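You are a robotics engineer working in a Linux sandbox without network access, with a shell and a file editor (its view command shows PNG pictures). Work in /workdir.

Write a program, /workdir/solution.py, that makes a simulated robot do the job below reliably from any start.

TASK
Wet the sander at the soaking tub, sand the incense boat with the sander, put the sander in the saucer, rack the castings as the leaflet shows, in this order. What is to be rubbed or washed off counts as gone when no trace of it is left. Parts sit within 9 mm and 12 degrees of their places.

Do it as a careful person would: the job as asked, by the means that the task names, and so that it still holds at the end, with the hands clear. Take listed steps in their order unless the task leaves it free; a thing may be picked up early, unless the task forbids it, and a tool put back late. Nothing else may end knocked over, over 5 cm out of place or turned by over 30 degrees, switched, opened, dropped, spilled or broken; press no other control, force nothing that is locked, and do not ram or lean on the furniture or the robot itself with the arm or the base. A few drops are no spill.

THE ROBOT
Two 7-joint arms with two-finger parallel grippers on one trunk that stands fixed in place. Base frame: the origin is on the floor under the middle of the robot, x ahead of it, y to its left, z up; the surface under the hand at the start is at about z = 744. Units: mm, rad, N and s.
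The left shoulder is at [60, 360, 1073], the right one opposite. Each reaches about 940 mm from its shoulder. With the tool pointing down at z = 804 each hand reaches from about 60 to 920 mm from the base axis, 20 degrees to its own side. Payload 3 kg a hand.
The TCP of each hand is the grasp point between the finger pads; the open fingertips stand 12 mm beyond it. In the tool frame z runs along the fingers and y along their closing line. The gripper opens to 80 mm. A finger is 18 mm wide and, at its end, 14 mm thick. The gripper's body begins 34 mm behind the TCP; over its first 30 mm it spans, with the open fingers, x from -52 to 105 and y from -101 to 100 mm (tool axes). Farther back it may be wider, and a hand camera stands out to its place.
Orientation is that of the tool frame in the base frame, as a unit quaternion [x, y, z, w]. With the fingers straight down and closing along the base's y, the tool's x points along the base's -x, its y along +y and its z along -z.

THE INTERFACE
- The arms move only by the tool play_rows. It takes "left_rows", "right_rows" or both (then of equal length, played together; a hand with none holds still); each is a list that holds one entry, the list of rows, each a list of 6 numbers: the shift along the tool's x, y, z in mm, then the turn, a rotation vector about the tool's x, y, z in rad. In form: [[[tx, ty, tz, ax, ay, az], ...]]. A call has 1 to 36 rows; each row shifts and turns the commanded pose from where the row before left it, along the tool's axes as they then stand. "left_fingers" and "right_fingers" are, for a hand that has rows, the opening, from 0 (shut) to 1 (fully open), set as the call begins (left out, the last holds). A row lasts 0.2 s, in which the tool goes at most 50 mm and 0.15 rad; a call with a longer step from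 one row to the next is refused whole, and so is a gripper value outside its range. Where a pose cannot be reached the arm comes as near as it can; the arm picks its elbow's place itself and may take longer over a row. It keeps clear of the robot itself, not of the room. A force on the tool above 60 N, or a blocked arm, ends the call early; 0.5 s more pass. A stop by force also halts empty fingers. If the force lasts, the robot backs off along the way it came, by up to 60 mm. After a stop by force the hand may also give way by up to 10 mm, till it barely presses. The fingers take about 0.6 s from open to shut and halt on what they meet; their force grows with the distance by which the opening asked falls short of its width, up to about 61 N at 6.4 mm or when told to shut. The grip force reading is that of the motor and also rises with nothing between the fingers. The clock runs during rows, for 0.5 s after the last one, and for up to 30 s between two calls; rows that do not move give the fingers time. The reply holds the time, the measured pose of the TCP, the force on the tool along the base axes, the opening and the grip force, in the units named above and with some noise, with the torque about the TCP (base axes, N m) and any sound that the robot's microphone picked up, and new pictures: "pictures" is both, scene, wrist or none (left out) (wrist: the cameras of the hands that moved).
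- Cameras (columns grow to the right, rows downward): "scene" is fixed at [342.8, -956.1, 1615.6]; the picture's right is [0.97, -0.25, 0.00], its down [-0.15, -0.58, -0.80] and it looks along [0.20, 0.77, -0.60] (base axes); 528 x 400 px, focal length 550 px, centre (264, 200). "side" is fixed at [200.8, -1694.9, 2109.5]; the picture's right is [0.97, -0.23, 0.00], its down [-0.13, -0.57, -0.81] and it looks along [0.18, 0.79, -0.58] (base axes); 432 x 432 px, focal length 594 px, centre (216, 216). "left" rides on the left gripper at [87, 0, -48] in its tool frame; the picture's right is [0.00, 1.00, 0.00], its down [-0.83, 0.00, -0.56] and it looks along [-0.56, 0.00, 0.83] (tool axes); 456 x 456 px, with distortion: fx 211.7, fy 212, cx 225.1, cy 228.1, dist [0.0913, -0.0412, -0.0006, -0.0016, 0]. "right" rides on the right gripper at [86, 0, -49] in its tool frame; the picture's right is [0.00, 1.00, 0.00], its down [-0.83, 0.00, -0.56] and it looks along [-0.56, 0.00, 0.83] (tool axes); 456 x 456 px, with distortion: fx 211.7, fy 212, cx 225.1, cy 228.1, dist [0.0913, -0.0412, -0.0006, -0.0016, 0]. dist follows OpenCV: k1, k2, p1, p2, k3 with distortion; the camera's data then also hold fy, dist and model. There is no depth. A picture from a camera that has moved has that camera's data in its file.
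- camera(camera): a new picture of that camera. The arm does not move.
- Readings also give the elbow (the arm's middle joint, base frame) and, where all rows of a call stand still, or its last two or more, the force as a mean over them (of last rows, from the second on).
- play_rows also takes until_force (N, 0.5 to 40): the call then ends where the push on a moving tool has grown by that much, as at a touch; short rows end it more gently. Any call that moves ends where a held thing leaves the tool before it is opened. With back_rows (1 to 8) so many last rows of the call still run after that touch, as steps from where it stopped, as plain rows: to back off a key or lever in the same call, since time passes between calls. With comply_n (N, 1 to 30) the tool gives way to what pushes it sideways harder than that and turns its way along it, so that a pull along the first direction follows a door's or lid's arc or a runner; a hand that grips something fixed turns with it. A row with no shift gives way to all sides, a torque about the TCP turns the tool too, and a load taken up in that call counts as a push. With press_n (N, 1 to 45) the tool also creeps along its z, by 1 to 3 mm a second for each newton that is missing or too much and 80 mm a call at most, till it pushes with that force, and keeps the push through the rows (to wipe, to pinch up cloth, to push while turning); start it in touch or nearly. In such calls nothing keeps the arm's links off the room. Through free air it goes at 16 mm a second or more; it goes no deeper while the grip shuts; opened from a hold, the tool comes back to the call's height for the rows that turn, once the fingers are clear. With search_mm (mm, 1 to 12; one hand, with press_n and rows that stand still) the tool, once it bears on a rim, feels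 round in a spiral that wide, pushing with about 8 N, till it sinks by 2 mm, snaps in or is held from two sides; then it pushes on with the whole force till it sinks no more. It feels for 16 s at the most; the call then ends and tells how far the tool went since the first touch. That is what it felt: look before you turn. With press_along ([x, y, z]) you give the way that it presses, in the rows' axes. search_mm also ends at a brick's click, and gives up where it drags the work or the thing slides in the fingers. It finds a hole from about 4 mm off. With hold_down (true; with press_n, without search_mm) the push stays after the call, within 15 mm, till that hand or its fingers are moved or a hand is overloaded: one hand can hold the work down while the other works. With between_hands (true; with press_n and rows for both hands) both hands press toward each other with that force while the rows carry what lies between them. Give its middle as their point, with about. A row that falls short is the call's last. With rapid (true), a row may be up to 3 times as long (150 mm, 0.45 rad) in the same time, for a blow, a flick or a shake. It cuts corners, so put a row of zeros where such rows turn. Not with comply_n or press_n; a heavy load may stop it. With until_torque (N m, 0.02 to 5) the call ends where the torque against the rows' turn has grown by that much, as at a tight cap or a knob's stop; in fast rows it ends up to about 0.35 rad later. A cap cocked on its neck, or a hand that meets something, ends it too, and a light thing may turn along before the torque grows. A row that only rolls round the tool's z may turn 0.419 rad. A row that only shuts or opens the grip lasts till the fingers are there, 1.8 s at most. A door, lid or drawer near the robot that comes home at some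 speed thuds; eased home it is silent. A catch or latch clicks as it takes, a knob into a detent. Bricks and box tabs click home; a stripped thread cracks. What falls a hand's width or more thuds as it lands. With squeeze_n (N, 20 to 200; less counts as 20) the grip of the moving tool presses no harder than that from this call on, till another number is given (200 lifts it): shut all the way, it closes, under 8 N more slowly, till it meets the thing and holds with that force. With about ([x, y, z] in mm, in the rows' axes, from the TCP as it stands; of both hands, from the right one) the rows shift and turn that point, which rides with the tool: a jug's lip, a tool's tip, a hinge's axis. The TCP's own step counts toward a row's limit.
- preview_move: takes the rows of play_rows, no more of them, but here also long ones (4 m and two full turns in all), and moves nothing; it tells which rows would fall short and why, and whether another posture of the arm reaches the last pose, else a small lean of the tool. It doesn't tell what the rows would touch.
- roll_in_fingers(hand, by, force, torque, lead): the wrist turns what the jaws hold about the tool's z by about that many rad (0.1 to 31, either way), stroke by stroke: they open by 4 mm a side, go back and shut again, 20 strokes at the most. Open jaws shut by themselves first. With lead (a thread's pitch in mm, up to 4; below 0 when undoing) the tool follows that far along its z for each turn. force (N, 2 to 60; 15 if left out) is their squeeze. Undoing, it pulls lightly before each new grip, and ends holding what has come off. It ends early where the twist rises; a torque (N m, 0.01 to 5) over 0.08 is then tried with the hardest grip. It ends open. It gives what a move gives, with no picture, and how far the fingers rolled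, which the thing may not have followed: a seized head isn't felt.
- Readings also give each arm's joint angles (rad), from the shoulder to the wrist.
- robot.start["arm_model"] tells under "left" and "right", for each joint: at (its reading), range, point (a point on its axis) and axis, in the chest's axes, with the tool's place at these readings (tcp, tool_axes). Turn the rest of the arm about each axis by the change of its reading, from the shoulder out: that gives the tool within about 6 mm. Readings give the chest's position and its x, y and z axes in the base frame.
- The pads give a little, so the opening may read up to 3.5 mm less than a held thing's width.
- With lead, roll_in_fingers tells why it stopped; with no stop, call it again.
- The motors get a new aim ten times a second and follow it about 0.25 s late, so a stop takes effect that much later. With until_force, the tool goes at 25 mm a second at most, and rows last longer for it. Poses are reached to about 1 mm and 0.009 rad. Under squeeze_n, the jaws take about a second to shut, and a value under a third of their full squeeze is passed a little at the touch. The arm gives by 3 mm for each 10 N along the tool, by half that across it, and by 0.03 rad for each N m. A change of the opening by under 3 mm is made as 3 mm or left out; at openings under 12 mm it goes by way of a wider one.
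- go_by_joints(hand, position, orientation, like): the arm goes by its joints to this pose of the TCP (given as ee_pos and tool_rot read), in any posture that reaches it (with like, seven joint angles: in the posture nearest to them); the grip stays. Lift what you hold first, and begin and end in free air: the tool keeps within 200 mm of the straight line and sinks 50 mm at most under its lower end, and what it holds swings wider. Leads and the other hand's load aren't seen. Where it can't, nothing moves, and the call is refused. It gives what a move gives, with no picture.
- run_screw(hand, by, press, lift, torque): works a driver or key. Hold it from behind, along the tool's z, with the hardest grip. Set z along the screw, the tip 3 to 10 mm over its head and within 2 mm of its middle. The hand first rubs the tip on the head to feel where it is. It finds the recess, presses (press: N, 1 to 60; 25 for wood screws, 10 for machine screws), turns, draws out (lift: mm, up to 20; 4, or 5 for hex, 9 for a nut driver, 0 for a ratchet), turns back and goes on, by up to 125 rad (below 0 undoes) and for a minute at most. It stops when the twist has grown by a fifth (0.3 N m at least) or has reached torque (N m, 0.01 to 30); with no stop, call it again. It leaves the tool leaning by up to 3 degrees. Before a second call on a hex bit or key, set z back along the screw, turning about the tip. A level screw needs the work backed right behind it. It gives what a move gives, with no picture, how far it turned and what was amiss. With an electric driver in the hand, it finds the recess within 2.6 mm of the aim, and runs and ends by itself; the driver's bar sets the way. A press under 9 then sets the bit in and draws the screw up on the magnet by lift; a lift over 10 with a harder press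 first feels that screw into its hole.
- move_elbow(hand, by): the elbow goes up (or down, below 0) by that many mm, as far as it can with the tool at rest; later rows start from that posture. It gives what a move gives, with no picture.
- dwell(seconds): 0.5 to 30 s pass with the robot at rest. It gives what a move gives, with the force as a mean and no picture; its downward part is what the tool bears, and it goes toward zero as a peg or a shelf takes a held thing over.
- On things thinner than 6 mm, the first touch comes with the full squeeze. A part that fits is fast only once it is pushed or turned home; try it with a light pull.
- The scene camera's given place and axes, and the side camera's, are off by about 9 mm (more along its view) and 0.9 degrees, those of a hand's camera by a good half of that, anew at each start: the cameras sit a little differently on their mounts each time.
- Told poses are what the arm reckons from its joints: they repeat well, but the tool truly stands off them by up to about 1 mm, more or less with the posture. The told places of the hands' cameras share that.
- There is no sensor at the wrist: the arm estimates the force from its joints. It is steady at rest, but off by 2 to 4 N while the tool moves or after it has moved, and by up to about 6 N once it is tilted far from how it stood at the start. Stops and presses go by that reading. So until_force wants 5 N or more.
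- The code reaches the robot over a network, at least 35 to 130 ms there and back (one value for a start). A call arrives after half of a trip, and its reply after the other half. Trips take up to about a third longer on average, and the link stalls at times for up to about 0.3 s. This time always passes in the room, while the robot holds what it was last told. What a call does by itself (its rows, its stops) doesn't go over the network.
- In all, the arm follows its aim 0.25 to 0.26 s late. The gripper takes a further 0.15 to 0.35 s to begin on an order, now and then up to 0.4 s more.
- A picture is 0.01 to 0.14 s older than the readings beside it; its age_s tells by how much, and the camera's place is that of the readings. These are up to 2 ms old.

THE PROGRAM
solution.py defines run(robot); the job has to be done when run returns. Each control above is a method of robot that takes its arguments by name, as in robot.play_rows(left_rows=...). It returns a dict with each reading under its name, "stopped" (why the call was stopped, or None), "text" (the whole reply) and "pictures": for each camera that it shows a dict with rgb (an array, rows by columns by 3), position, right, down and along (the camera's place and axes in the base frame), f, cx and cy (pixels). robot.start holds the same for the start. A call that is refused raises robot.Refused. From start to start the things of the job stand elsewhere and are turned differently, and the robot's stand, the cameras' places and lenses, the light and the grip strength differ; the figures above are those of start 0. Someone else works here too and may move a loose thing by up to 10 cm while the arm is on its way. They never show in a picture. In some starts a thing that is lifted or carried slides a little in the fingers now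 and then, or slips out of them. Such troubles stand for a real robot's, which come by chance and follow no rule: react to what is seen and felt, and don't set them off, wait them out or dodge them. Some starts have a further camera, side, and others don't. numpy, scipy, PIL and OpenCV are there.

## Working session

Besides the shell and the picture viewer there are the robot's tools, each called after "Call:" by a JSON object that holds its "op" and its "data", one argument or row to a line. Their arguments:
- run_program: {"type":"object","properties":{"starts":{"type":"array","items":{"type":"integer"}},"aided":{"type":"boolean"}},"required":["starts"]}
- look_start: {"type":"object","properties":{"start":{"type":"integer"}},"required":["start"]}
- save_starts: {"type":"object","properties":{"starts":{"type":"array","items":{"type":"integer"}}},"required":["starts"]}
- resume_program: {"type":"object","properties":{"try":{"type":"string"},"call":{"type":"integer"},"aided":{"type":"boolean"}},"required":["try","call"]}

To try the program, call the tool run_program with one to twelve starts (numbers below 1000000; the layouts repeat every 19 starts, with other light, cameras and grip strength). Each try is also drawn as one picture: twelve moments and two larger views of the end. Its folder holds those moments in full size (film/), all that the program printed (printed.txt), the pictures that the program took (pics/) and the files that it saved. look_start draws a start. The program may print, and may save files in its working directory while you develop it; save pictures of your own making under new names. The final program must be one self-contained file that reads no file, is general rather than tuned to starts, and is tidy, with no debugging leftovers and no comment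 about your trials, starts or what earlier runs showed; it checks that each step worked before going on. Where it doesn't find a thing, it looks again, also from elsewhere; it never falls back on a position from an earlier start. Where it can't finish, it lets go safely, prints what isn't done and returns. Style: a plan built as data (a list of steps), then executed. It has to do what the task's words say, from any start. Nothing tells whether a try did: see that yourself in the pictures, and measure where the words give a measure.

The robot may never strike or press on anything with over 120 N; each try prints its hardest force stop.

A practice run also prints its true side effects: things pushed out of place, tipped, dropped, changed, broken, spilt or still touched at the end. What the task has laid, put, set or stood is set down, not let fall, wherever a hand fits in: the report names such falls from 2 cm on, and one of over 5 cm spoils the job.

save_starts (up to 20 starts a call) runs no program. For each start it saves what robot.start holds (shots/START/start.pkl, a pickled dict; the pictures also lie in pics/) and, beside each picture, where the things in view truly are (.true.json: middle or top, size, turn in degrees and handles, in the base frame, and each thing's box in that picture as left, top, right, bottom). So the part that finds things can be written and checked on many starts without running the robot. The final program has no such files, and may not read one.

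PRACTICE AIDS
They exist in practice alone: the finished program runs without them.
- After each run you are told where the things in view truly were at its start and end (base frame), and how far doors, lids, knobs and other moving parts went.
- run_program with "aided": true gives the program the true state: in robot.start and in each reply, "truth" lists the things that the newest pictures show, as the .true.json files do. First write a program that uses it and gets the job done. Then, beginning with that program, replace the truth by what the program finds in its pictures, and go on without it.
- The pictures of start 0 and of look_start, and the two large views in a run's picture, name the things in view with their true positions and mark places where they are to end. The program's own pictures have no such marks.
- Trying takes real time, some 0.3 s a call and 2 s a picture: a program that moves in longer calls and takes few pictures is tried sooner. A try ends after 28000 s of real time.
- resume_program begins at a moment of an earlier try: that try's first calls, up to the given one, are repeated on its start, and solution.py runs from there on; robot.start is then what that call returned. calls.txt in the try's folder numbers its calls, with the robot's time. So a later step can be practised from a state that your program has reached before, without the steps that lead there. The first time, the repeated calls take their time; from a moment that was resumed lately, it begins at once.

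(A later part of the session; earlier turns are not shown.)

```bash
cd /workdir; ls; wc -l src/*.py; cat src/a_head.py src/b_shapes.py
```

```text
dev
pics
runs
shots
solution.py
src
start0
view
   82 src/a_head.py
  117 src/b_shapes.py
  292 src/c_vision.py
  140 src/d_arms.py
   67 src/e_grasps.py
  179 src/f_bench.py
  163 src/g_sight.py
  426 src/h_job.py
 1466 total
"""Wet-sand the incense boat, put the sander away and rack the castings.

The hand cameras are calibrated on the spot and every thing is located by fitting its outline
to their pictures.  Grasps and paths are chosen against a height map of what was found.
Lengths are in mm, angles in rad; a pose is a 4 x 4 matrix in the base frame.
"""
import functools
import itertools
import math
from collections import namedtuple

import cv2
import numpy as np
from scipy.ndimage import gaussian_filter1d
from scipy.optimize import least_squares
from scipy.spatial import ConvexHull
from scipy.spatial.transform import Rotation

PI = math.pi
DEG = PI / 180
UP = np.array([0.0, 0.0, 1.0])
HANDS = ("left", "right")


class Setback(Exception):
    """Something did not go as planned; the step looks again and starts over."""


# ---------------------------------------------------------------- poses

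def pose(x=0.0, y=0.0, z=0.0, yaw=0.0):
    c, s = math.cos(yaw), math.sin(yaw)
    return np.array([[c, -s, 0, x], [s, c, 0, y], [0, 0, 1, z], [0, 0, 0, 1.0]])


def turned(rx=0.0, ry=0.0, rz=0.0):
    out = np.eye(4)
    out[:3, :3] = cv2.Rodrigues(np.array([rx, ry, rz], float))[0]
    return out


def inverse(frame):
    return np.linalg.inv(frame)


def apply(frame, points):
    return points @ np.swapaxes(frame[..., :3, :3], -1, -2) + frame[..., None, :3, 3]


def raised(frame, by):
    return pose(z=by) @ frame


def nudged(frame, step):
    """The pose shifted by step[:3] and turned about its own origin by step[3:]."""
    out = turned(*step[3:]) @ frame
    out[:3, 3] = frame[:3, 3] + step[:3]
    return out


def yaw_of(frame):
    return math.atan2(frame[1, 0] - frame[0, 1], frame[0, 0] + frame[1, 1])


def tilt_of(frame):
    return math.acos(np.clip(frame[2, 2], -1, 1))


def wrap(angle, period=2 * PI):
    return (angle + period / 2) % period - period / 2


def unit(vectors):
    return vectors / (np.linalg.norm(vectors, axis=-1, keepdims=True) + 1e-12)


def apart(a, b):
    """Distance and angle between two poses."""
    angle = math.acos(np.clip(((a[:3, :3] * b[:3, :3]).sum() - 1) / 2, -1, 1))
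    return float(np.linalg.norm(a[:3, 3] - b[:3, 3])), angle


# ---------------------------------------------------------------- shapes

# How the inside of an outline differs from its outside: lighter, redder, yellower.
LIGHT, DARK, ANY = (1.0, 0.0, 0.0), (-1.0, 0.0, 0.0), (0.0, 0.0, 0.0)
RED, YELLOW, BLUE, SLATE = (0.0, 0.6, 0.15), (0.0, 0.15, 0.45), (0.0, -0.25, -0.3), (-0.3, -1.2, -0.6)

Solid = namedtuple("Solid", "points planes cue")
Loop = namedtuple("Loop", "points normal cue")
Shape = namedtuple("Shape", "solids loops symmetry height")


def disc(radius, z, x=0.0, y=0.0, sides=24, stretch=1.0):
    a = PI / 2 + np.arange(sides) * 2 * PI / sides
    return np.c_[x + radius * np.cos(a), y + stretch * radius * np.sin(a), np.full(sides, z)]


def oblong(length, width, z, cut=0.0, x=0.0, y=0.0):
    a, b = length / 2, width / 2
    half = [(a, b - cut), (a - cut, b), (cut - a, b), (-a, b - cut)] if cut else [(a, b), (-a, b)]
    return np.array([(x + s * u, y + s * v, z) for s in (1, -1) for u, v in half])


def stadium(reach, radius, z):
    a = np.linspace(-PI / 2, PI / 2, 11)
    end = np.c_[reach + radius * np.cos(a), radius * np.sin(a), np.full(len(a), z)]
    return np.vstack([end, end * [-1, -1, 1]])


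def solid(cue, *outlines):
    """The convex body around some outlines."""
    points = np.vstack(outlines)
    return Solid(points, np.unique(ConvexHull(points).equations.round(3), axis=0), cue)


def loop(cue, points):
    """A flat outline, seen from the side from which it runs anticlockwise."""
    return Loop(points, unit(np.cross(points, np.roll(points, -1, 0)).sum(0)), cue)


def pot(outline, height, symmetry):
    """A pot that stands mouth down; outline(inset, z) is its cross-section."""
    body = solid(LIGHT, outline(0, 0), outline(0, height - 2), outline(1.5, height))
    loops = [loop(LIGHT, outline(1, height)), loop(LIGHT, outline(0, 0)[::-1]), loop(DARK, outline(6, 0)[::-1])]
    return Shape([body], loops, symmetry, height)


def on_leaflet(points):
    return apply(pose(0, -95, 2) @ turned(rx=62 * DEG) @ pose(0, 148.5), points)


TUB_RADIUS, TUB_FLOOR, WATER = 151, 4, 32
DECK, RIBS, POCKET_FLOOR, SAUCER_FLOOR = 16, 18, 13, 3.5
POCKET = (-45.5, -42)
PEGS = [(-88, 47, 72), (88, 47, 72), (0, 47, 48), (88, -42, 58)]
BOAT_REACH, BOAT_RADIUS = 37, 28

SHAPES = {
    "tub": Shape([solid(BLUE, disc(118, 0, sides=48), disc(TUB_RADIUS, 79, sides=48), disc(151, 81, sides=48))],
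                 [loop(ANY, disc(143, 79, sides=48))], 0, 83),
    "saucer": Shape([solid(RED, oblong(116, 76, 0, 12), oblong(116, 76, 16, 12))],
                    [loop(DARK, oblong(107, 67, 16, 9.5))], 2, 16),
    "drainer": Shape(
        [solid(SLATE, oblong(260, 175, 0, 8), oblong(260, 175, DECK, 8))]
        + [solid(YELLOW, disc(13, DECK, x, y, 16), disc(13, top - 13, x, y, 16), disc(6, top, x, y, 16))
           for x, y, top in PEGS],
        [loop(DARK, oblong(238, 5.5, DECK, y=y)) for y in (28, 66)]
        + [loop(DARK, oblong(5.5, 70, DECK, x=x, y=-42)) for x in (69, 107)]
        + [loop(DARK, oblong(137, 63, DECK, 17, *POCKET))], 1, 72),
    "leaflet": Shape([solid(LIGHT, on_leaflet(oblong(420, 297, 0)), on_leaflet(oblong(420, 297, -2)))],
                     [loop(DARK, on_leaflet(oblong(134, 90, 0, 4, 126, -82)))], 1, 265),
    "sander": Shape(
        [solid(DARK, oblong(69, 41.5, 0, 1), oblong(69, 41.5, 9, 1), oblong(66.5, 39.5, 37, 2), oblong(64, 35, 40, 2))],
        [loop(LIGHT, np.array([(-8, -8.5, 40), (-8, 8.7, 40), (-11.7, 8.7, 40), (-19.3, -2, 40), (-19.3, -5, 40),
                               (-12, -5, 40), (-12, -8.5, 40)]))]
        + [loop(LIGHT, disc(6.2, 40, x, 0, 12, 1.46)) for x in (0.4, 13.5)], 1, 40),
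    "boat": Shape([solid(ANY, stadium(BOAT_REACH, 27.5, 0), stadium(BOAT_REACH, 28.4, 19))],
                  [loop(LIGHT, stadium(BOAT_REACH, 28.4, 19)), loop(DARK, stadium(BOAT_REACH, 22.2, 20)),
                   loop(LIGHT, disc(12.5, 19.5, BOAT_REACH, sides=20)),
                   loop(DARK, disc(6.8, 19.5, BOAT_REACH, sides=14))], 1, 20),
    "taper pot": pot(lambda inset, z: disc(25 - inset, z), 68, 0),
    "cube pot": pot(lambda inset, z: oblong(48 - 2 * inset, 48 - 2 * inset, z, 3.5), 44, 4),
    "six-sided pot": pot(lambda inset, z: disc((25 - inset) / math.cos(PI / 6), z, sides=6), 54, 6),
}
SHAPES["second taper pot"] = SHAPES["taper pot"]
POTS = ("taper pot", "second taper pot", "cube pot", "six-sided pot")


@functools.lru_cache
def outline_points(name):
    """Points around the foot and the top of a thing."""
    corners = SHAPES[name].solids[0].points
    return np.vstack([corners, (corners + np.roll(corners, 1, 0)) / 2, corners * [0, 1, 1]])


def block(xs, ys, zs):
    return np.array(list(itertools.product(xs, ys, zs)), float)


def finger_parts(opening):
    """Corner points of the fingers' convex parts, in the tool frame."""
    w = opening / 2
    parts = [block((-9, 9), (w, w + 14.5), (12, -7)),
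             np.vstack([block((-9, 9), (w + 4, w + 15), (-7,)), block((-10.5, 10.5), (w + 8, w + 26), (-24,))]),
             block((-10.5, 10.5), (w + 2, w + 26), (-24, -34))]
    return parts + [part * [1, -1, 1] for part in parts]


BACK_BOX_X, BACK_BOX_Z = 53, 47
HAND_PARTS = [
    np.vstack([block((-19, 19), (-96, 96), (-34,)), block((-27, 27), (-104, 104), (-100,))]),
    block((-BACK_BOX_X, -20), (-17, 17), (-BACK_BOX_Z, -83)),
    apply(pose(95, 0, -61) @ turned(ry=-34 * DEG), block((-14, 14), (-14, 14), (14, -14))),
    apply(pose(55, 0, -82) @ turned(ry=-22 * DEG), block((-32, 32), (-6, 6), (6, -6))),
    block((-44, 44), (-90, 90), (-105, -150)),
]
```

```bash
cd /workdir; cat src/c_vision.py
```

```text
# ---------------------------------------------------------------- pictures

class View:
    """One picture of a hand camera.  `mount` is the camera's error (mm, mrad), shared by its views."""

    def __init__(self, picture, mount, tool, opening):
        self.rgb, self.mount, self.tool, self.opening = picture["rgb"], mount, tool, opening
        self.told = np.eye(4)
        self.told[:3] = np.array([picture[k] for k in ("right", "down", "along", "position")], float).T
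        self.focal = np.array([picture["f"], picture.get("fy", picture["f"])])
        self.centre = np.array([picture["cx"], picture["cy"]])
        self.dist = np.array(picture.get("dist", np.zeros(5)), float)
        r, g, b = np.log(cv2.GaussianBlur(self.rgb.astype(np.float32), (0, 0), 0.7) + 20).transpose(2, 0, 1)
        self.colour = np.dstack([0.3 * r + 0.55 * g + 0.15 * b, r - g, (r + g) / 2 - b])
        self.open = np.zeros(self.rgb.shape[:2], np.uint8)
        self.remasked()

    def remasked(self):
        """Masks the hand itself, as the camera on its present mount sees it."""
        self.open[4:-4, 4:-4] = 1
        palm = block((-19, 19), (-55, 55), (-34, -45))
        self.cover([apply(self.tool, part) for part in finger_parts(self.opening) + [palm]])
        return self

    def camera(self):
        return self.told @ pose(*self.mount[:3]) @ turned(*self.mount[3:] / 1000)

    def to_pixels(self, local):
        xy = np.clip(local[..., :2] / np.maximum(local[..., 2:], 1.0), -1.35, 1.35)
        x, y = xy[..., 0], xy[..., 1]
        k1, k2, p1, p2, k3 = self.dist
        r2 = np.minimum(x * x + y * y, 2.6)
        gain = 1 + r2 * (k1 + r2 * (k2 + r2 * k3))
        bent = np.stack([x * gain + 2 * p1 * x * y + p2 * (r2 + 2 * x * x),
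                         y * gain + 2 * p2 * x * y + p1 * (r2 + 2 * y * y)], -1)
        return bent * self.focal + self.centre

    def project(self, points):
        return self.to_pixels(apply(inverse(self.camera()), points))

    def directions(self, pixels):
        """Unit rays through some pixels, in the camera's frame."""
        matrix = np.array([[self.focal[0], 0, self.centre[0]], [0, self.focal[1], self.centre[1]], [0, 0, 1]])
        flat = cv2.undistortPoints(pixels[:, None].astype(float), matrix, self.dist)[:, 0]
        return unit(np.c_[flat, np.ones(len(flat))])

    def cover(self, parts):
        """Ignores the pixels behind these convex parts."""
        for points in parts:
            outline = cv2.convexHull(self.project(points).round().astype(np.int32))
            cv2.fillConvexPoly(self.open, outline, 0)
            cv2.polylines(self.open, [outline], True, 0, 7)

    def shows(self, pixels):
        columns, rows = np.moveaxis(pixels.round().astype(int), -1, 0)
        return self.open[rows.clip(0, self.open.shape[0] - 1), columns.clip(0, self.open.shape[1] - 1)] > 0

    def sample(self, pixels):
        return cv2.remap(self.colour, pixels.astype(np.float32), None, cv2.INTER_LINEAR,
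                         borderMode=cv2.BORDER_REPLICATE)


def mount_from_features(views):
    """The mount error that best explains the features which one camera's views have in common."""
    sift = cv2.SIFT_create(contrastThreshold=0.015)
    found = []
    for view in views:
        keys, codes = sift.detectAndCompute(cv2.cvtColor(view.rgb, cv2.COLOR_RGB2GRAY), view.open)
        if len(keys) > 1:
            found.append((view, view.directions(np.array([k.pt for k in keys]) - 0.25), codes))
    pairs = [(a.told, b.told, rays_a[m.queryIdx], rays_b[m.trainIdx])
             for (a, rays_a, codes_a), (b, rays_b, codes_b) in itertools.combinations(found, 2)
             for m, second in cv2.BFMatcher().knnMatch(codes_a, codes_b, k=2)
             if m.distance < 0.75 * second.distance and rays_a[m.queryIdx] @ rays_b[m.trainIdx] < 0.9995]
    if len(pairs) < 30:
        raise Setback("too few features to calibrate a hand camera")
    told_a, told_b, rays_a, rays_b = map(np.array, zip(*pairs))

    def misses(mount):
        error = pose(*mount[:3]) @ turned(*mount[3:] / 1000)
        a, b = told_a @ error, told_b @ error
        r, s = np.einsum("nij,nj->ni", a[:, :3, :3], rays_a), np.einsum("nij,nj->ni", b[:, :3, :3], rays_b)
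        m, n = np.cross(b[:, :3, 3] - a[:, :3, 3], r), np.cross(b[:, :3, 3] - a[:, :3, 3], s)
        pixels = views[0].focal[0] * (m * s).sum(1) / np.sqrt((m * m).sum(1) + (n * n).sum(1) + 1e-9)
        return np.r_[pixels, mount / 40]

    def settled(start):
        rough = least_squares(misses, start, loss="cauchy", f_scale=1.5)
        return least_squares(misses, rough.x, loss="cauchy", f_scale=0.5)

    return min(map(settled, np.vstack([8 * np.eye(6), -8 * np.eye(6)])), key=lambda result: result.cost).x


# ---------------------------------------------------------------- outlines in pictures

Edges = namedtuple("Edges", "points along cues")
Match = namedtuple("Match", "view points normals pixels offsets strengths share")


def edges_of(shape, frame, eye, spacing):
    """Points on the outlines that show from `eye`; seen from there, the inside is on their left."""
    outlines = []
    for body in shape.solids:
        points = apply(frame, body.points)
        ahead = unit(points.mean(0) - eye)
        right = unit(np.cross(ahead, [0.6, 0.8, 0.01]))
        flat = (points - eye) @ np.c_[right, np.cross(right, ahead)] / np.maximum((points - eye) @ ahead, 1)[:, None]
        order = cv2.convexHull((flat / np.abs(flat).max()).astype(np.float32), returnPoints=False)[:, 0]
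        outlines.append((points[order], body.cue))
    for ring in shape.loops:
        points = apply(frame, ring.points)
        if frame[:3, :3] @ ring.normal @ unit(eye - points.mean(0)) > 0.15:
            outlines.append((points, ring.cue))
    parts = []
    for points, cue in outlines:
        sides = np.roll(points, -1, 0) - points
        ends = np.r_[0, np.cumsum(np.linalg.norm(sides, axis=1))]
        count = max(8, int(ends[-1] / spacing))
        at = np.interp((np.arange(count) + 0.5) * ends[-1] / count, ends, np.arange(len(ends)))
        side = at.astype(int)
        parts.append((points[side] + (at - side)[:, None] * sides[side], unit(sides[side]), np.tile(cue, (count, 1))))
    return Edges(*map(np.vstack, zip(*parts)))


def span_of(shape):
    return float(np.linalg.norm(np.ptp(shape.solids[0].points, axis=0)))


def hidden(points, eye, screens):
    """Which points lie behind one of the (solid, pose) screens."""
    out = np.zeros(len(points), bool)
    for body, frame in screens:
        local = apply(inverse(frame), np.vstack([points, eye])) @ body.planes[:, :3].T + body.planes[:, 3] + 0.8
        start, change = local[:-1], local[-1] - local[:-1]
        cross = -start / np.where(np.abs(change) < 1e-6, 1e-6, change)
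        enter = np.where(change < 0, cross, 0).max(1).clip(0, None)
        out |= enter < np.where(change >= 0, cross, 1).min(1).clip(None, 1)
    return out


def contrast(slopes, cues):
    """How strongly colour slopes (last axis) speak for edges with these cues."""
    signed = (slopes * cues).sum(-1)
    plain = np.sqrt(slopes[..., 0] ** 2 + 0.3 * (slopes[..., 1] ** 2 + slopes[..., 2] ** 2))
    grey = (cues[..., 1] == 0) & (cues[..., 2] == 0)
    return np.maximum(signed, plain * np.where(grey, np.where(cues[..., 0] == 0, 1.0, 0.2), 0.0))


def match_edges(view, shape, frame, slack, hide=None):
    """Looks up to `slack` mm to both sides of the outline for the edges in the picture."""
    eye = view.camera()[:3, 3]
    edges = edges_of(shape, frame, eye, np.clip(span_of(shape) / 35, 3, 12))
    pixels = view.project(edges.points)
    seen = view.shows(pixels)
    if len(shape.solids) > 1:
        seen &= ~hidden(edges.points, eye, [(body, frame) for body in shape.solids[1:]])
    if hide is not None:
        seen &= ~hide(edges.points, eye)
    if seen.sum() < 6:
        return None
    points, along, cues, pixels = edges.points[seen], edges.along[seen], edges.cues[seen], pixels[seen]
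    tangents = unit(view.project(points + along) - pixels)
    normals = np.c_[tangents[:, 1], -tangents[:, 0]]
    window = np.maximum(slack * view.focal[0] / np.linalg.norm(points - eye, axis=1), 1.5)[:, None]
    steps = np.arange(-math.ceil(window.max()) - 2, math.ceil(window.max()) + 2.1, 0.5)
    lines = pixels[:, None] + steps[:, None] * normals[:, None]
    before, on, after = (view.sample(lines + side * tangents[:, None]) for side in (-1.5, 0, 1.5))
    profile = (before + on + after) / 3
    strength = contrast(profile[:, 2:] - profile[:, :-2], cues[:, None])
    sideways = (after - before)[:, 1:-1] / 3
    straight = strength > 1.5 * np.maximum(contrast(sideways, cues[:, None]), contrast(-sideways, cues[:, None]))
    left, mid, right = strength[:, :-2], strength[:, 1:-1], strength[:, 2:]
    offsets = steps[2:-2] + 0.25 * (right - left) / np.maximum(2 * mid - left - right, 1e-6)
    sure = mid ** 2 / (mid ** 2 + 0.02 ** 2) * ((mid >= left) & (mid > right) & straight[:, 1:-1])
    merit = sure * mid ** 0.3 * np.exp(-(steps[2:-2] / window) ** 2) * (np.abs(steps[2:-2]) <= window + 0.5)
    rows, best = np.arange(len(points)), merit.argmax(1)
    strengths = sure[rows, best] * (merit[rows, best] > 0)
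    return Match(view, points, normals, pixels, np.where(strengths > 0, offsets[rows, best], 0), strengths, seen.mean())


def pull_of(match, slack):
    """For each matched point: pixels across its edge per mm of shift, and a robust weight."""
    slopes = np.stack([((match.view.project(match.points + 0.1 * axis) - match.pixels) * match.normals).sum(1) / 0.1
                       for axis in np.eye(3)], 1)
    scale = np.maximum(0.4 * slack * np.linalg.norm(slopes, axis=1), 0.7)
    return slopes, match.strengths / (1 + (match.offsets / scale) ** 2) / (1 + 0.25 * (slopes ** 2).sum(1))


def agreement(matches):
    """Share of the outline's points that lie on an edge in the pictures, from 0 to 1."""
    if not matches or max(m.share for m in matches) < 0.2:
        return 0.0
    hits = []
    for m in matches:
        per_mm = m.view.focal[0] / np.linalg.norm(m.points - m.view.told[:3, 3], axis=1)
        hits.append(m.strengths * np.exp(-(m.offsets / np.maximum(1.5, 1.5 * per_mm)) ** 4))
    return float(np.concatenate(hits).sum() / (sum(map(len, hits)) + 4))


SLACKS = (6, 4, 3, 2, 1.5)
FLAT = np.diag([30, 30, 0, 0, 0, 0.5])


def fit(views, shape, frame, freedom=FLAT, slacks=SLACKS, hide=None):
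    """Draws a pose onto the edges in the views.  The columns of `freedom` are the ways it may move."""
    gone = np.zeros(freedom.shape[1])
    for slack in slacks:
        normal, pull = np.eye(len(gone)), -gone
        for match in filter(None, (match_edges(view, shape, frame, slack, hide) for view in views)):
            slopes, weights = pull_of(match, slack)
            rows = np.c_[slopes, np.cross(match.points - frame[:3, 3], slopes)] @ freedom
            normal, pull = normal + rows.T * weights @ rows, pull + rows.T @ (weights * match.offsets)
        step = np.linalg.solve(normal, pull)
        gone, frame = gone + step, nudged(frame, freedom @ step)
    return frame, agreement(list(filter(None, (match_edges(view, shape, frame, 1.5, hide) for view in views))))


def scan(view, shape, rest, low, high, count):
    """The likeliest poses of a thing that rests like `rest`, at any turn, between two corners."""
    span = span_of(shape)
    cell = 2.0 if span < 200 else 3.0 if span < 400 else 5.0
    pad = int(span / 2 / cell) + 20
    columns, rows = (int(n) for n in (np.subtract(high, low) / (2 * cell)) + 1)
    xs, ys = np.meshgrid(low[0] + cell * np.arange(-pad, 2 * columns + pad),
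                         low[1] + cell * np.arange(-pad, 2 * rows + pad))
    planes, maps = {}, {}

    def evidence(level, cue, sector):
        if level not in planes:
            pixels = view.project(np.dstack([xs, ys, np.full(xs.shape, rest[2, 3] + level * 2 * cell)]))
            flat = cv2.GaussianBlur(view.sample(pixels), (0, 0), 0.6)
            planes[level] = (cv2.Sobel(flat, -1, 1, 0) / 8, cv2.Sobel(flat, -1, 0, 1) / 8, view.shows(pixels))
        if (level, cue) not in maps:
            weights = np.float32(cue if any(cue) else LIGHT)
            dx, dy = planes[level][0] @ weights, planes[level][1] @ weights
            size = np.sqrt(dx * dx + dy * dy + 0.015 ** 2)
            maps[level, cue] = (dx / size, dy / size)
        if (level, cue, sector) not in maps:
            dx, dy = maps[level, cue]
            facing = dx * math.cos(sector * PI / 12) + dy * math.sin(sector * PI / 12)
            facing = np.square(np.square(np.maximum(facing, 0) if any(cue) else facing))
            maps[level, cue, sector] = np.where(planes[level][2], cv2.dilate((facing * 100).astype(np.uint8), None), 35)
        return maps[level, cue, sector]

    upright = rest[2, 2] > 0.99
    period = 2 * PI / max(shape.symmetry, 1) if upright else 2 * PI
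    yaws = [0.0] if upright and not shape.symmetry else np.arange(0, period, 5 * cell / span)
    edges = edges_of(shape, rest, rest[:3, 3] + 1500 * UP, span / 14)
    levels = np.round((edges.points[:, 2] - rest[2, 3]) / (2 * cell)).astype(int)
    best, best_yaw = np.zeros((rows, columns), np.uint16), np.zeros((rows, columns))
    for yaw in yaws:
        cells = np.round(apply(pose(yaw=yaw), edges.points)[:, :2] / cell).astype(int) + pad
        sectors = np.round((np.arctan2(edges.along[:, 1], edges.along[:, 0]) + yaw + PI / 2) * 12 / PI).astype(int)
        total = np.zeros((rows, columns), np.uint16)
        for (i, j), level, cue, sector in zip(cells, levels, edges.cues.tolist(), sectors % 24):
            total += evidence(level, tuple(cue), sector)[j:j + 2 * rows:2, i:i + 2 * columns:2]
        best_yaw[total > best] = yaw
        best = np.maximum(best, total)
    found = []
    for _ in range(count):
        j, i = np.unravel_index(best.argmax(), best.shape)
        found.append(pose(low[0] + 2 * cell * i, low[1] + 2 * cell * j, 0, best_yaw[j, i]) @ rest)
        cv2.circle(best, (int(i), int(j)), 3, 0, -1)
    return found


def adjust(views, places, hiders, slack):
    """One joint step for the camera mounts, the things' places and the height that they share."""
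    mounts = list({id(view.mount): view.mount for view in views}.values())
    size = 6 * len(mounts) + 3 * len(places) + 1
    normal, pull = np.eye(size) * 0.2, np.zeros(size)
    for view, (k, (name, frame)) in itertools.product(views, enumerate(places.items())):
        match = match_edges(view, SHAPES[name], frame, slack, hiders[name])
        if match is None or match.strengths.mean() < 0.4:
            continue
        slopes, weights = pull_of(match, slack)
        camera = view.camera()
        m, t = 6 * [mount is view.mount for mount in mounts].index(True), 6 * len(mounts) + 3 * k
        rows = np.zeros((len(slopes), size))
        rows[:, m:m + 3] = -slopes @ view.told[:3, :3]
        rows[:, m + 3:m + 6] = -np.cross(match.points - camera[:3, 3], slopes) @ camera[:3, :3] / 1000
        rows[:, t:t + 2], rows[:, -1] = slopes[:, :2], slopes[:, 2]
        rows[:, t + 2] = np.cross(match.points - frame[:3, 3], slopes)[:, 2] / 100
        normal, pull = normal + rows.T * weights @ rows, pull + rows.T @ (weights * match.offsets)
    step = np.linalg.solve(normal, pull)
    for m, mount in enumerate(mounts):
        mount += step[6 * m:6 * m + 6]
    for name, (dx, dy, turn) in zip(list(places), step[6 * len(mounts):-1].reshape(-1, 3)):
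        places[name] = nudged(places[name], np.array([dx, dy, step[-1], 0, 0, turn / 100]))
    return step[-1]
```

```bash
cd /workdir; cat src/d_arms.py src/e_grasps.py
```

```text
# ---------------------------------------------------------------- arms

SIDE = {"left": 1, "right": -1}
OTHER = {"left": "right", "right": "left"}
SHOULDERS = {hand: np.array([60.0, 360.0 * SIDE[hand], 1073.0]) for hand in HANDS}
ARM_LENGTH, WRIST_BEHIND, WRIST_ASIDE = 719, 207, 88
ROLL_MIDDLE, ROLL_RANGE = PI / 4, 2.86
EASY_JOINTS = [0, -0.9, 0, 2.7, 0, 1.35, 0]
DOWN = np.diag([-1.0, 1.0, -1.0, 1.0])
STILL = [0.0] * 6
WIDE_OPEN = 80


def pointing(x, y, z, heading=0.0, lean=0.0):
    """A tool pose with the fingers down; the camera looks along `heading` and the hand leans that way."""
    return pose(x, y, z, heading) @ DOWN @ turned(ry=lean)


def bearing(hand, point):
    return math.atan2(point[1] - SHOULDERS[hand][1], point[0] - SHOULDERS[hand][0])


def penalty(margin, least, scale):
    """A cost that grows as a margin shrinks and is endless below the least one."""
    return np.where(margin > least, scale / (np.maximum(margin - least, 0) + scale / 6), np.inf)


def posture(hand, tools):
    """For tool poses: how far the wrist is from the shoulder, and how far it is rolled from its middle."""
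    x, y, z = np.einsum("...ij,...i->j...", tools[..., :3, :3], SHOULDERS[hand] - tools[..., :3, 3])
    return (np.hypot(np.hypot(x, y) - WRIST_ASIDE, z + WRIST_BEHIND),
            np.abs(wrap(np.arctan2(y, x) + SIDE[hand] * ROLL_MIDDLE)))


def strain(hand, tools):
    """How near these tool poses are to the limits of the arm's reach and of its wrist's roll."""
    stretch, roll = posture(hand, tools)
    return penalty(ARM_LENGTH - stretch, 8, 20) + penalty(ROLL_RANGE - roll, 0.35, 0.4)


def within_reach(hand, tool):
    """The pose, drawn toward the shoulder if the arm is too short for it."""
    for _ in range(2):
        excess = max(posture(hand, tool)[0] + 6 - ARM_LENGTH, 0)
        tool = pose(*excess * unit(SHOULDERS[hand][:2] - tool[:2, 3])) @ tool
    return tool


def course(hand, start, end, pace):
    """The poses of a straight move, one for each row; the wrist rolls the way that its range allows."""
    def state(tool):
        middle = bearing(hand, tool[:3, 3]) - SIDE[hand] * ROLL_MIDDLE
        heading = middle + wrap(yaw_of(tool @ DOWN) - middle)
        return np.r_[tool[:3, 3], heading, cv2.Rodrigues((pose(yaw=-heading) @ tool @ DOWN)[:3, :3])[0][:, 0]]

    a, b = state(start), state(end)
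    count = math.ceil(max(np.linalg.norm((b - a)[:3]) / pace, np.linalg.norm((b - a)[3:]) / 0.12, 1))
    between = np.linspace(a, b, count + 1)[1:-1]
    return [within_reach(hand, pose(*s[:4]) @ turned(*s[4:]) @ DOWN) for s in between] + [end]


class Arms:
    """The robot's controls in terms of tool poses."""

    def __init__(self, robot):
        self.robot, self.readings = robot, robot.start
        self.mounts = {hand: np.zeros(6) for hand in HANDS}

    def tool(self, hand):
        frame = pose(*self.readings[hand + "_ee_pos"])
        frame[:3, :3] = Rotation.from_quat(self.readings[hand + "_tool_rot"]).as_matrix()
        return frame

    def opening(self, hand):
        return self.readings[hand + "_gripper_width"]

    def play(self, hand, rows, **options):
        """Plays rows and tells why they were stopped, if they were."""
        for first in range(0, len(rows), 36):
            self.readings = self.robot.play_rows(**{hand + "_rows": [rows[first:first + 36]]}, **options)
            if self.readings["stopped"]:
                break
        return self.readings["stopped"]

    def follow(self, hand, tools, **options):
        steps = [inverse(a) @ b for a, b in zip([self.tool(hand)] + tools, tools)]
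        rows = [np.r_[step[:3, 3], cv2.Rodrigues(step[:3, :3])[0][:, 0]].tolist() for step in steps]
        return self.play(hand, rows, **options)

    def move(self, hand, *waypoints, pace=35):
        """Goes through free air and comes to rest."""
        tools = []
        for start, end in zip((self.tool(hand),) + waypoints, waypoints):
            tools += course(hand, start, end, min(pace, 20) if end[2, 3] < start[2, 3] - 5 else pace) + [end]
        stopped = self.follow(hand, tools)
        distance, angle = apart(self.tool(hand), waypoints[-1])
        if stopped or distance > 15 or angle > 0.1:
            raise Setback(f"the {hand} hand fell short: {stopped or 'out of reach'}")

    def feel(self, hand, target, pace=5):
        """Goes slowly and tells whether the hand met something; a true touch comes twice at one place."""
        for _ in range(4):
            before = self.tool(hand)
            stopped = self.follow(hand, course(hand, before, target, pace), until_force=6)
            if stopped and "left the tool" in stopped:
                raise Setback(f"the {hand} hand lost what it held")
            if not stopped or apart(before, self.tool(hand))[0] < 2:
                break
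        return bool(stopped)

    def rub(self, hand, stroke, force):
        """Presses down and goes to and fro a few times, from where the hand is and back there."""
        axes = self.tool(hand)[:3, :3]
        rows = [np.r_[way * stroke @ axes / 2, 0, 0, 0].tolist() for way in (1, 1, 0, -1, -1, 0)]
        stopped = self.play(hand, rows * 6, press_n=force, press_along=(-UP @ axes).tolist())
        if stopped or "out of reach" in self.readings["text"]:
            raise Setback(f"the strokes were cut short: {stopped or 'out of reach'}")

    def lift_elbow(self, hand):
        """Brings the elbow back up if it has swung out to one side."""
        tool = self.tool(hand)
        wrist = tool[:3, 3] - WRIST_BEHIND * tool[:3, 2] - SHOULDERS[hand]
        elbow = self.readings[hand + "_elbow"] - SHOULDERS[hand]
        if unit(np.cross(wrist, elbow)) @ unit(np.cross(wrist, UP)) < math.cos(0.3):
            self.readings = self.robot.move_elbow(hand=hand, by=300)

    def unwind(self, hand):
        """Changes the arm's posture, in free air, if its upper joints have wound up against each other."""
        if abs(self.readings[hand + "_joint angles"][2]) > 1:
            self.readings = self.robot.go_by_joints(hand=hand, position=self.readings[hand + "_ee_pos"],
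                                                    orientation=self.readings[hand + "_tool_rot"], like=EASY_JOINTS)

    def fingers(self, hand, opening):
        self.play(hand, [STILL] * 4, **{hand + "_fingers": min(opening / WIDE_OPEN, 1.0)})

    def view(self, hand):
        picture = self.robot.camera(camera=hand)["pictures"][hand]
        return View(picture, self.mounts[hand], self.tool(hand), self.opening(hand))


# ---------------------------------------------------------------- grasps

# `tool` is the tool's pose in the thing's frame; `risk` is the cost of each mm that it is carried so.
Grasp = namedtuple("Grasp", "tool width cost risk")
LEANS = np.array([0, -10, 10, -20, 20, -30, 30]) * DEG
FINGER_ROOM = 22


def grasp(x, y, z, heading, lean, width, cost=0.0, risk=0.0):
    return Grasp(pointing(x, y, z, heading, lean), width, cost + 2.5 * abs(lean), risk)


def around(count):
    return np.arange(count) * 2 * PI / count


def variants(frame, count):
    return [frame @ pose(yaw=yaw) for yaw in around(count)]


def pot_grasps(name, width, ways):
    return [grasp(0, 0, SHAPES[name].height - depth, heading + PI / 2, lean, width, cost, risk)
            for depth, cost, risk in ((14, 0, 0), (9, 0.4, 0), (3, 1, 0), (-3, 3, 0.04), (-5.5, 8, 0.1))
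            for heading in around(ways) for lean in LEANS[:5]]


GRASPS = {
    "sander": [grasp(x, 0, 33, heading + turn, lean, width, cost)
               for x, turn, width, cost in ((0, 0, 41, 0), (-23, 0, 41, 2), (23, 0, 41, 2), (0, PI / 2, 68, 3))
               for heading in around(2) for lean in LEANS],
    "boat": [grasp(x, 0, 21 + 7 * abs(lean), heading, lean, 2 * BOAT_RADIUS, (x / 22) ** 2)
             for x in (0, -22, 22, -37, 37) for heading in around(2) for lean in LEANS]
    + [grasp(-BOAT_REACH - 25 * math.cos(a), -25 * math.sin(a), 23 + 7 * abs(lean), a + turn, lean, 6.5, 5, 0.02)
       for a in (0, -PI / 6, PI / 6, -PI / 3, PI / 3) for turn in (PI / 2, -PI / 2) for lean in LEANS[:3]],
    "taper pot": pot_grasps("taper pot", 50, 16),
    "second taper pot": pot_grasps("taper pot", 50, 16),
    "cube pot": pot_grasps("cube pot", 48, 4),
    "six-sided pot": pot_grasps("six-sided pot", 50, 6),
}

# At the sanding station x runs along the boat, from the hand that holds it to the hand that sands.
# The hands lean apart to make room for their wrists.  All through a stroke the sander's face spans
# the boat from its middle to beyond its end, so that no edge of the sander can catch on the rim.
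HOLDS = [grasp(-40, 0, 18, 0, -lean * DEG, 2 * BOAT_RADIUS, cost) for lean, cost in ((26, 0), (20, 2.5))]
SANDING_GRASPS = [grasp(11, 0, 31, PI, -lean * DEG, 41, cost) for lean, cost in ((20, 0), (14, 0.7), (7, 5))]
STROKE_NEAR, STROKE_FAR, STROKE_SIDE = 31, 49, 12


def skin(part):
    """Points all over a part with eight corners, sparser toward the wrist."""
    grid = part.reshape(2, 2, 2, 3)
    spacing = 9 + 0.002 * part[:, 2].max() ** 2
    for _ in range(3):
        grid = np.linspace(grid[0], grid[1], 2 + int(np.abs(grid[1] - grid[0]).max() / spacing), axis=2)
    outer = np.ones(grid.shape[:3], bool)
    outer[1:-1, 1:-1, 1:-1] = False
    return grid[outer]


HAND_POINTS = np.vstack([skin(part) for part in HAND_PARTS])


@functools.lru_cache
def finger_points(opening):
    return np.vstack(finger_parts(min(opening, WIDE_OPEN)))
```

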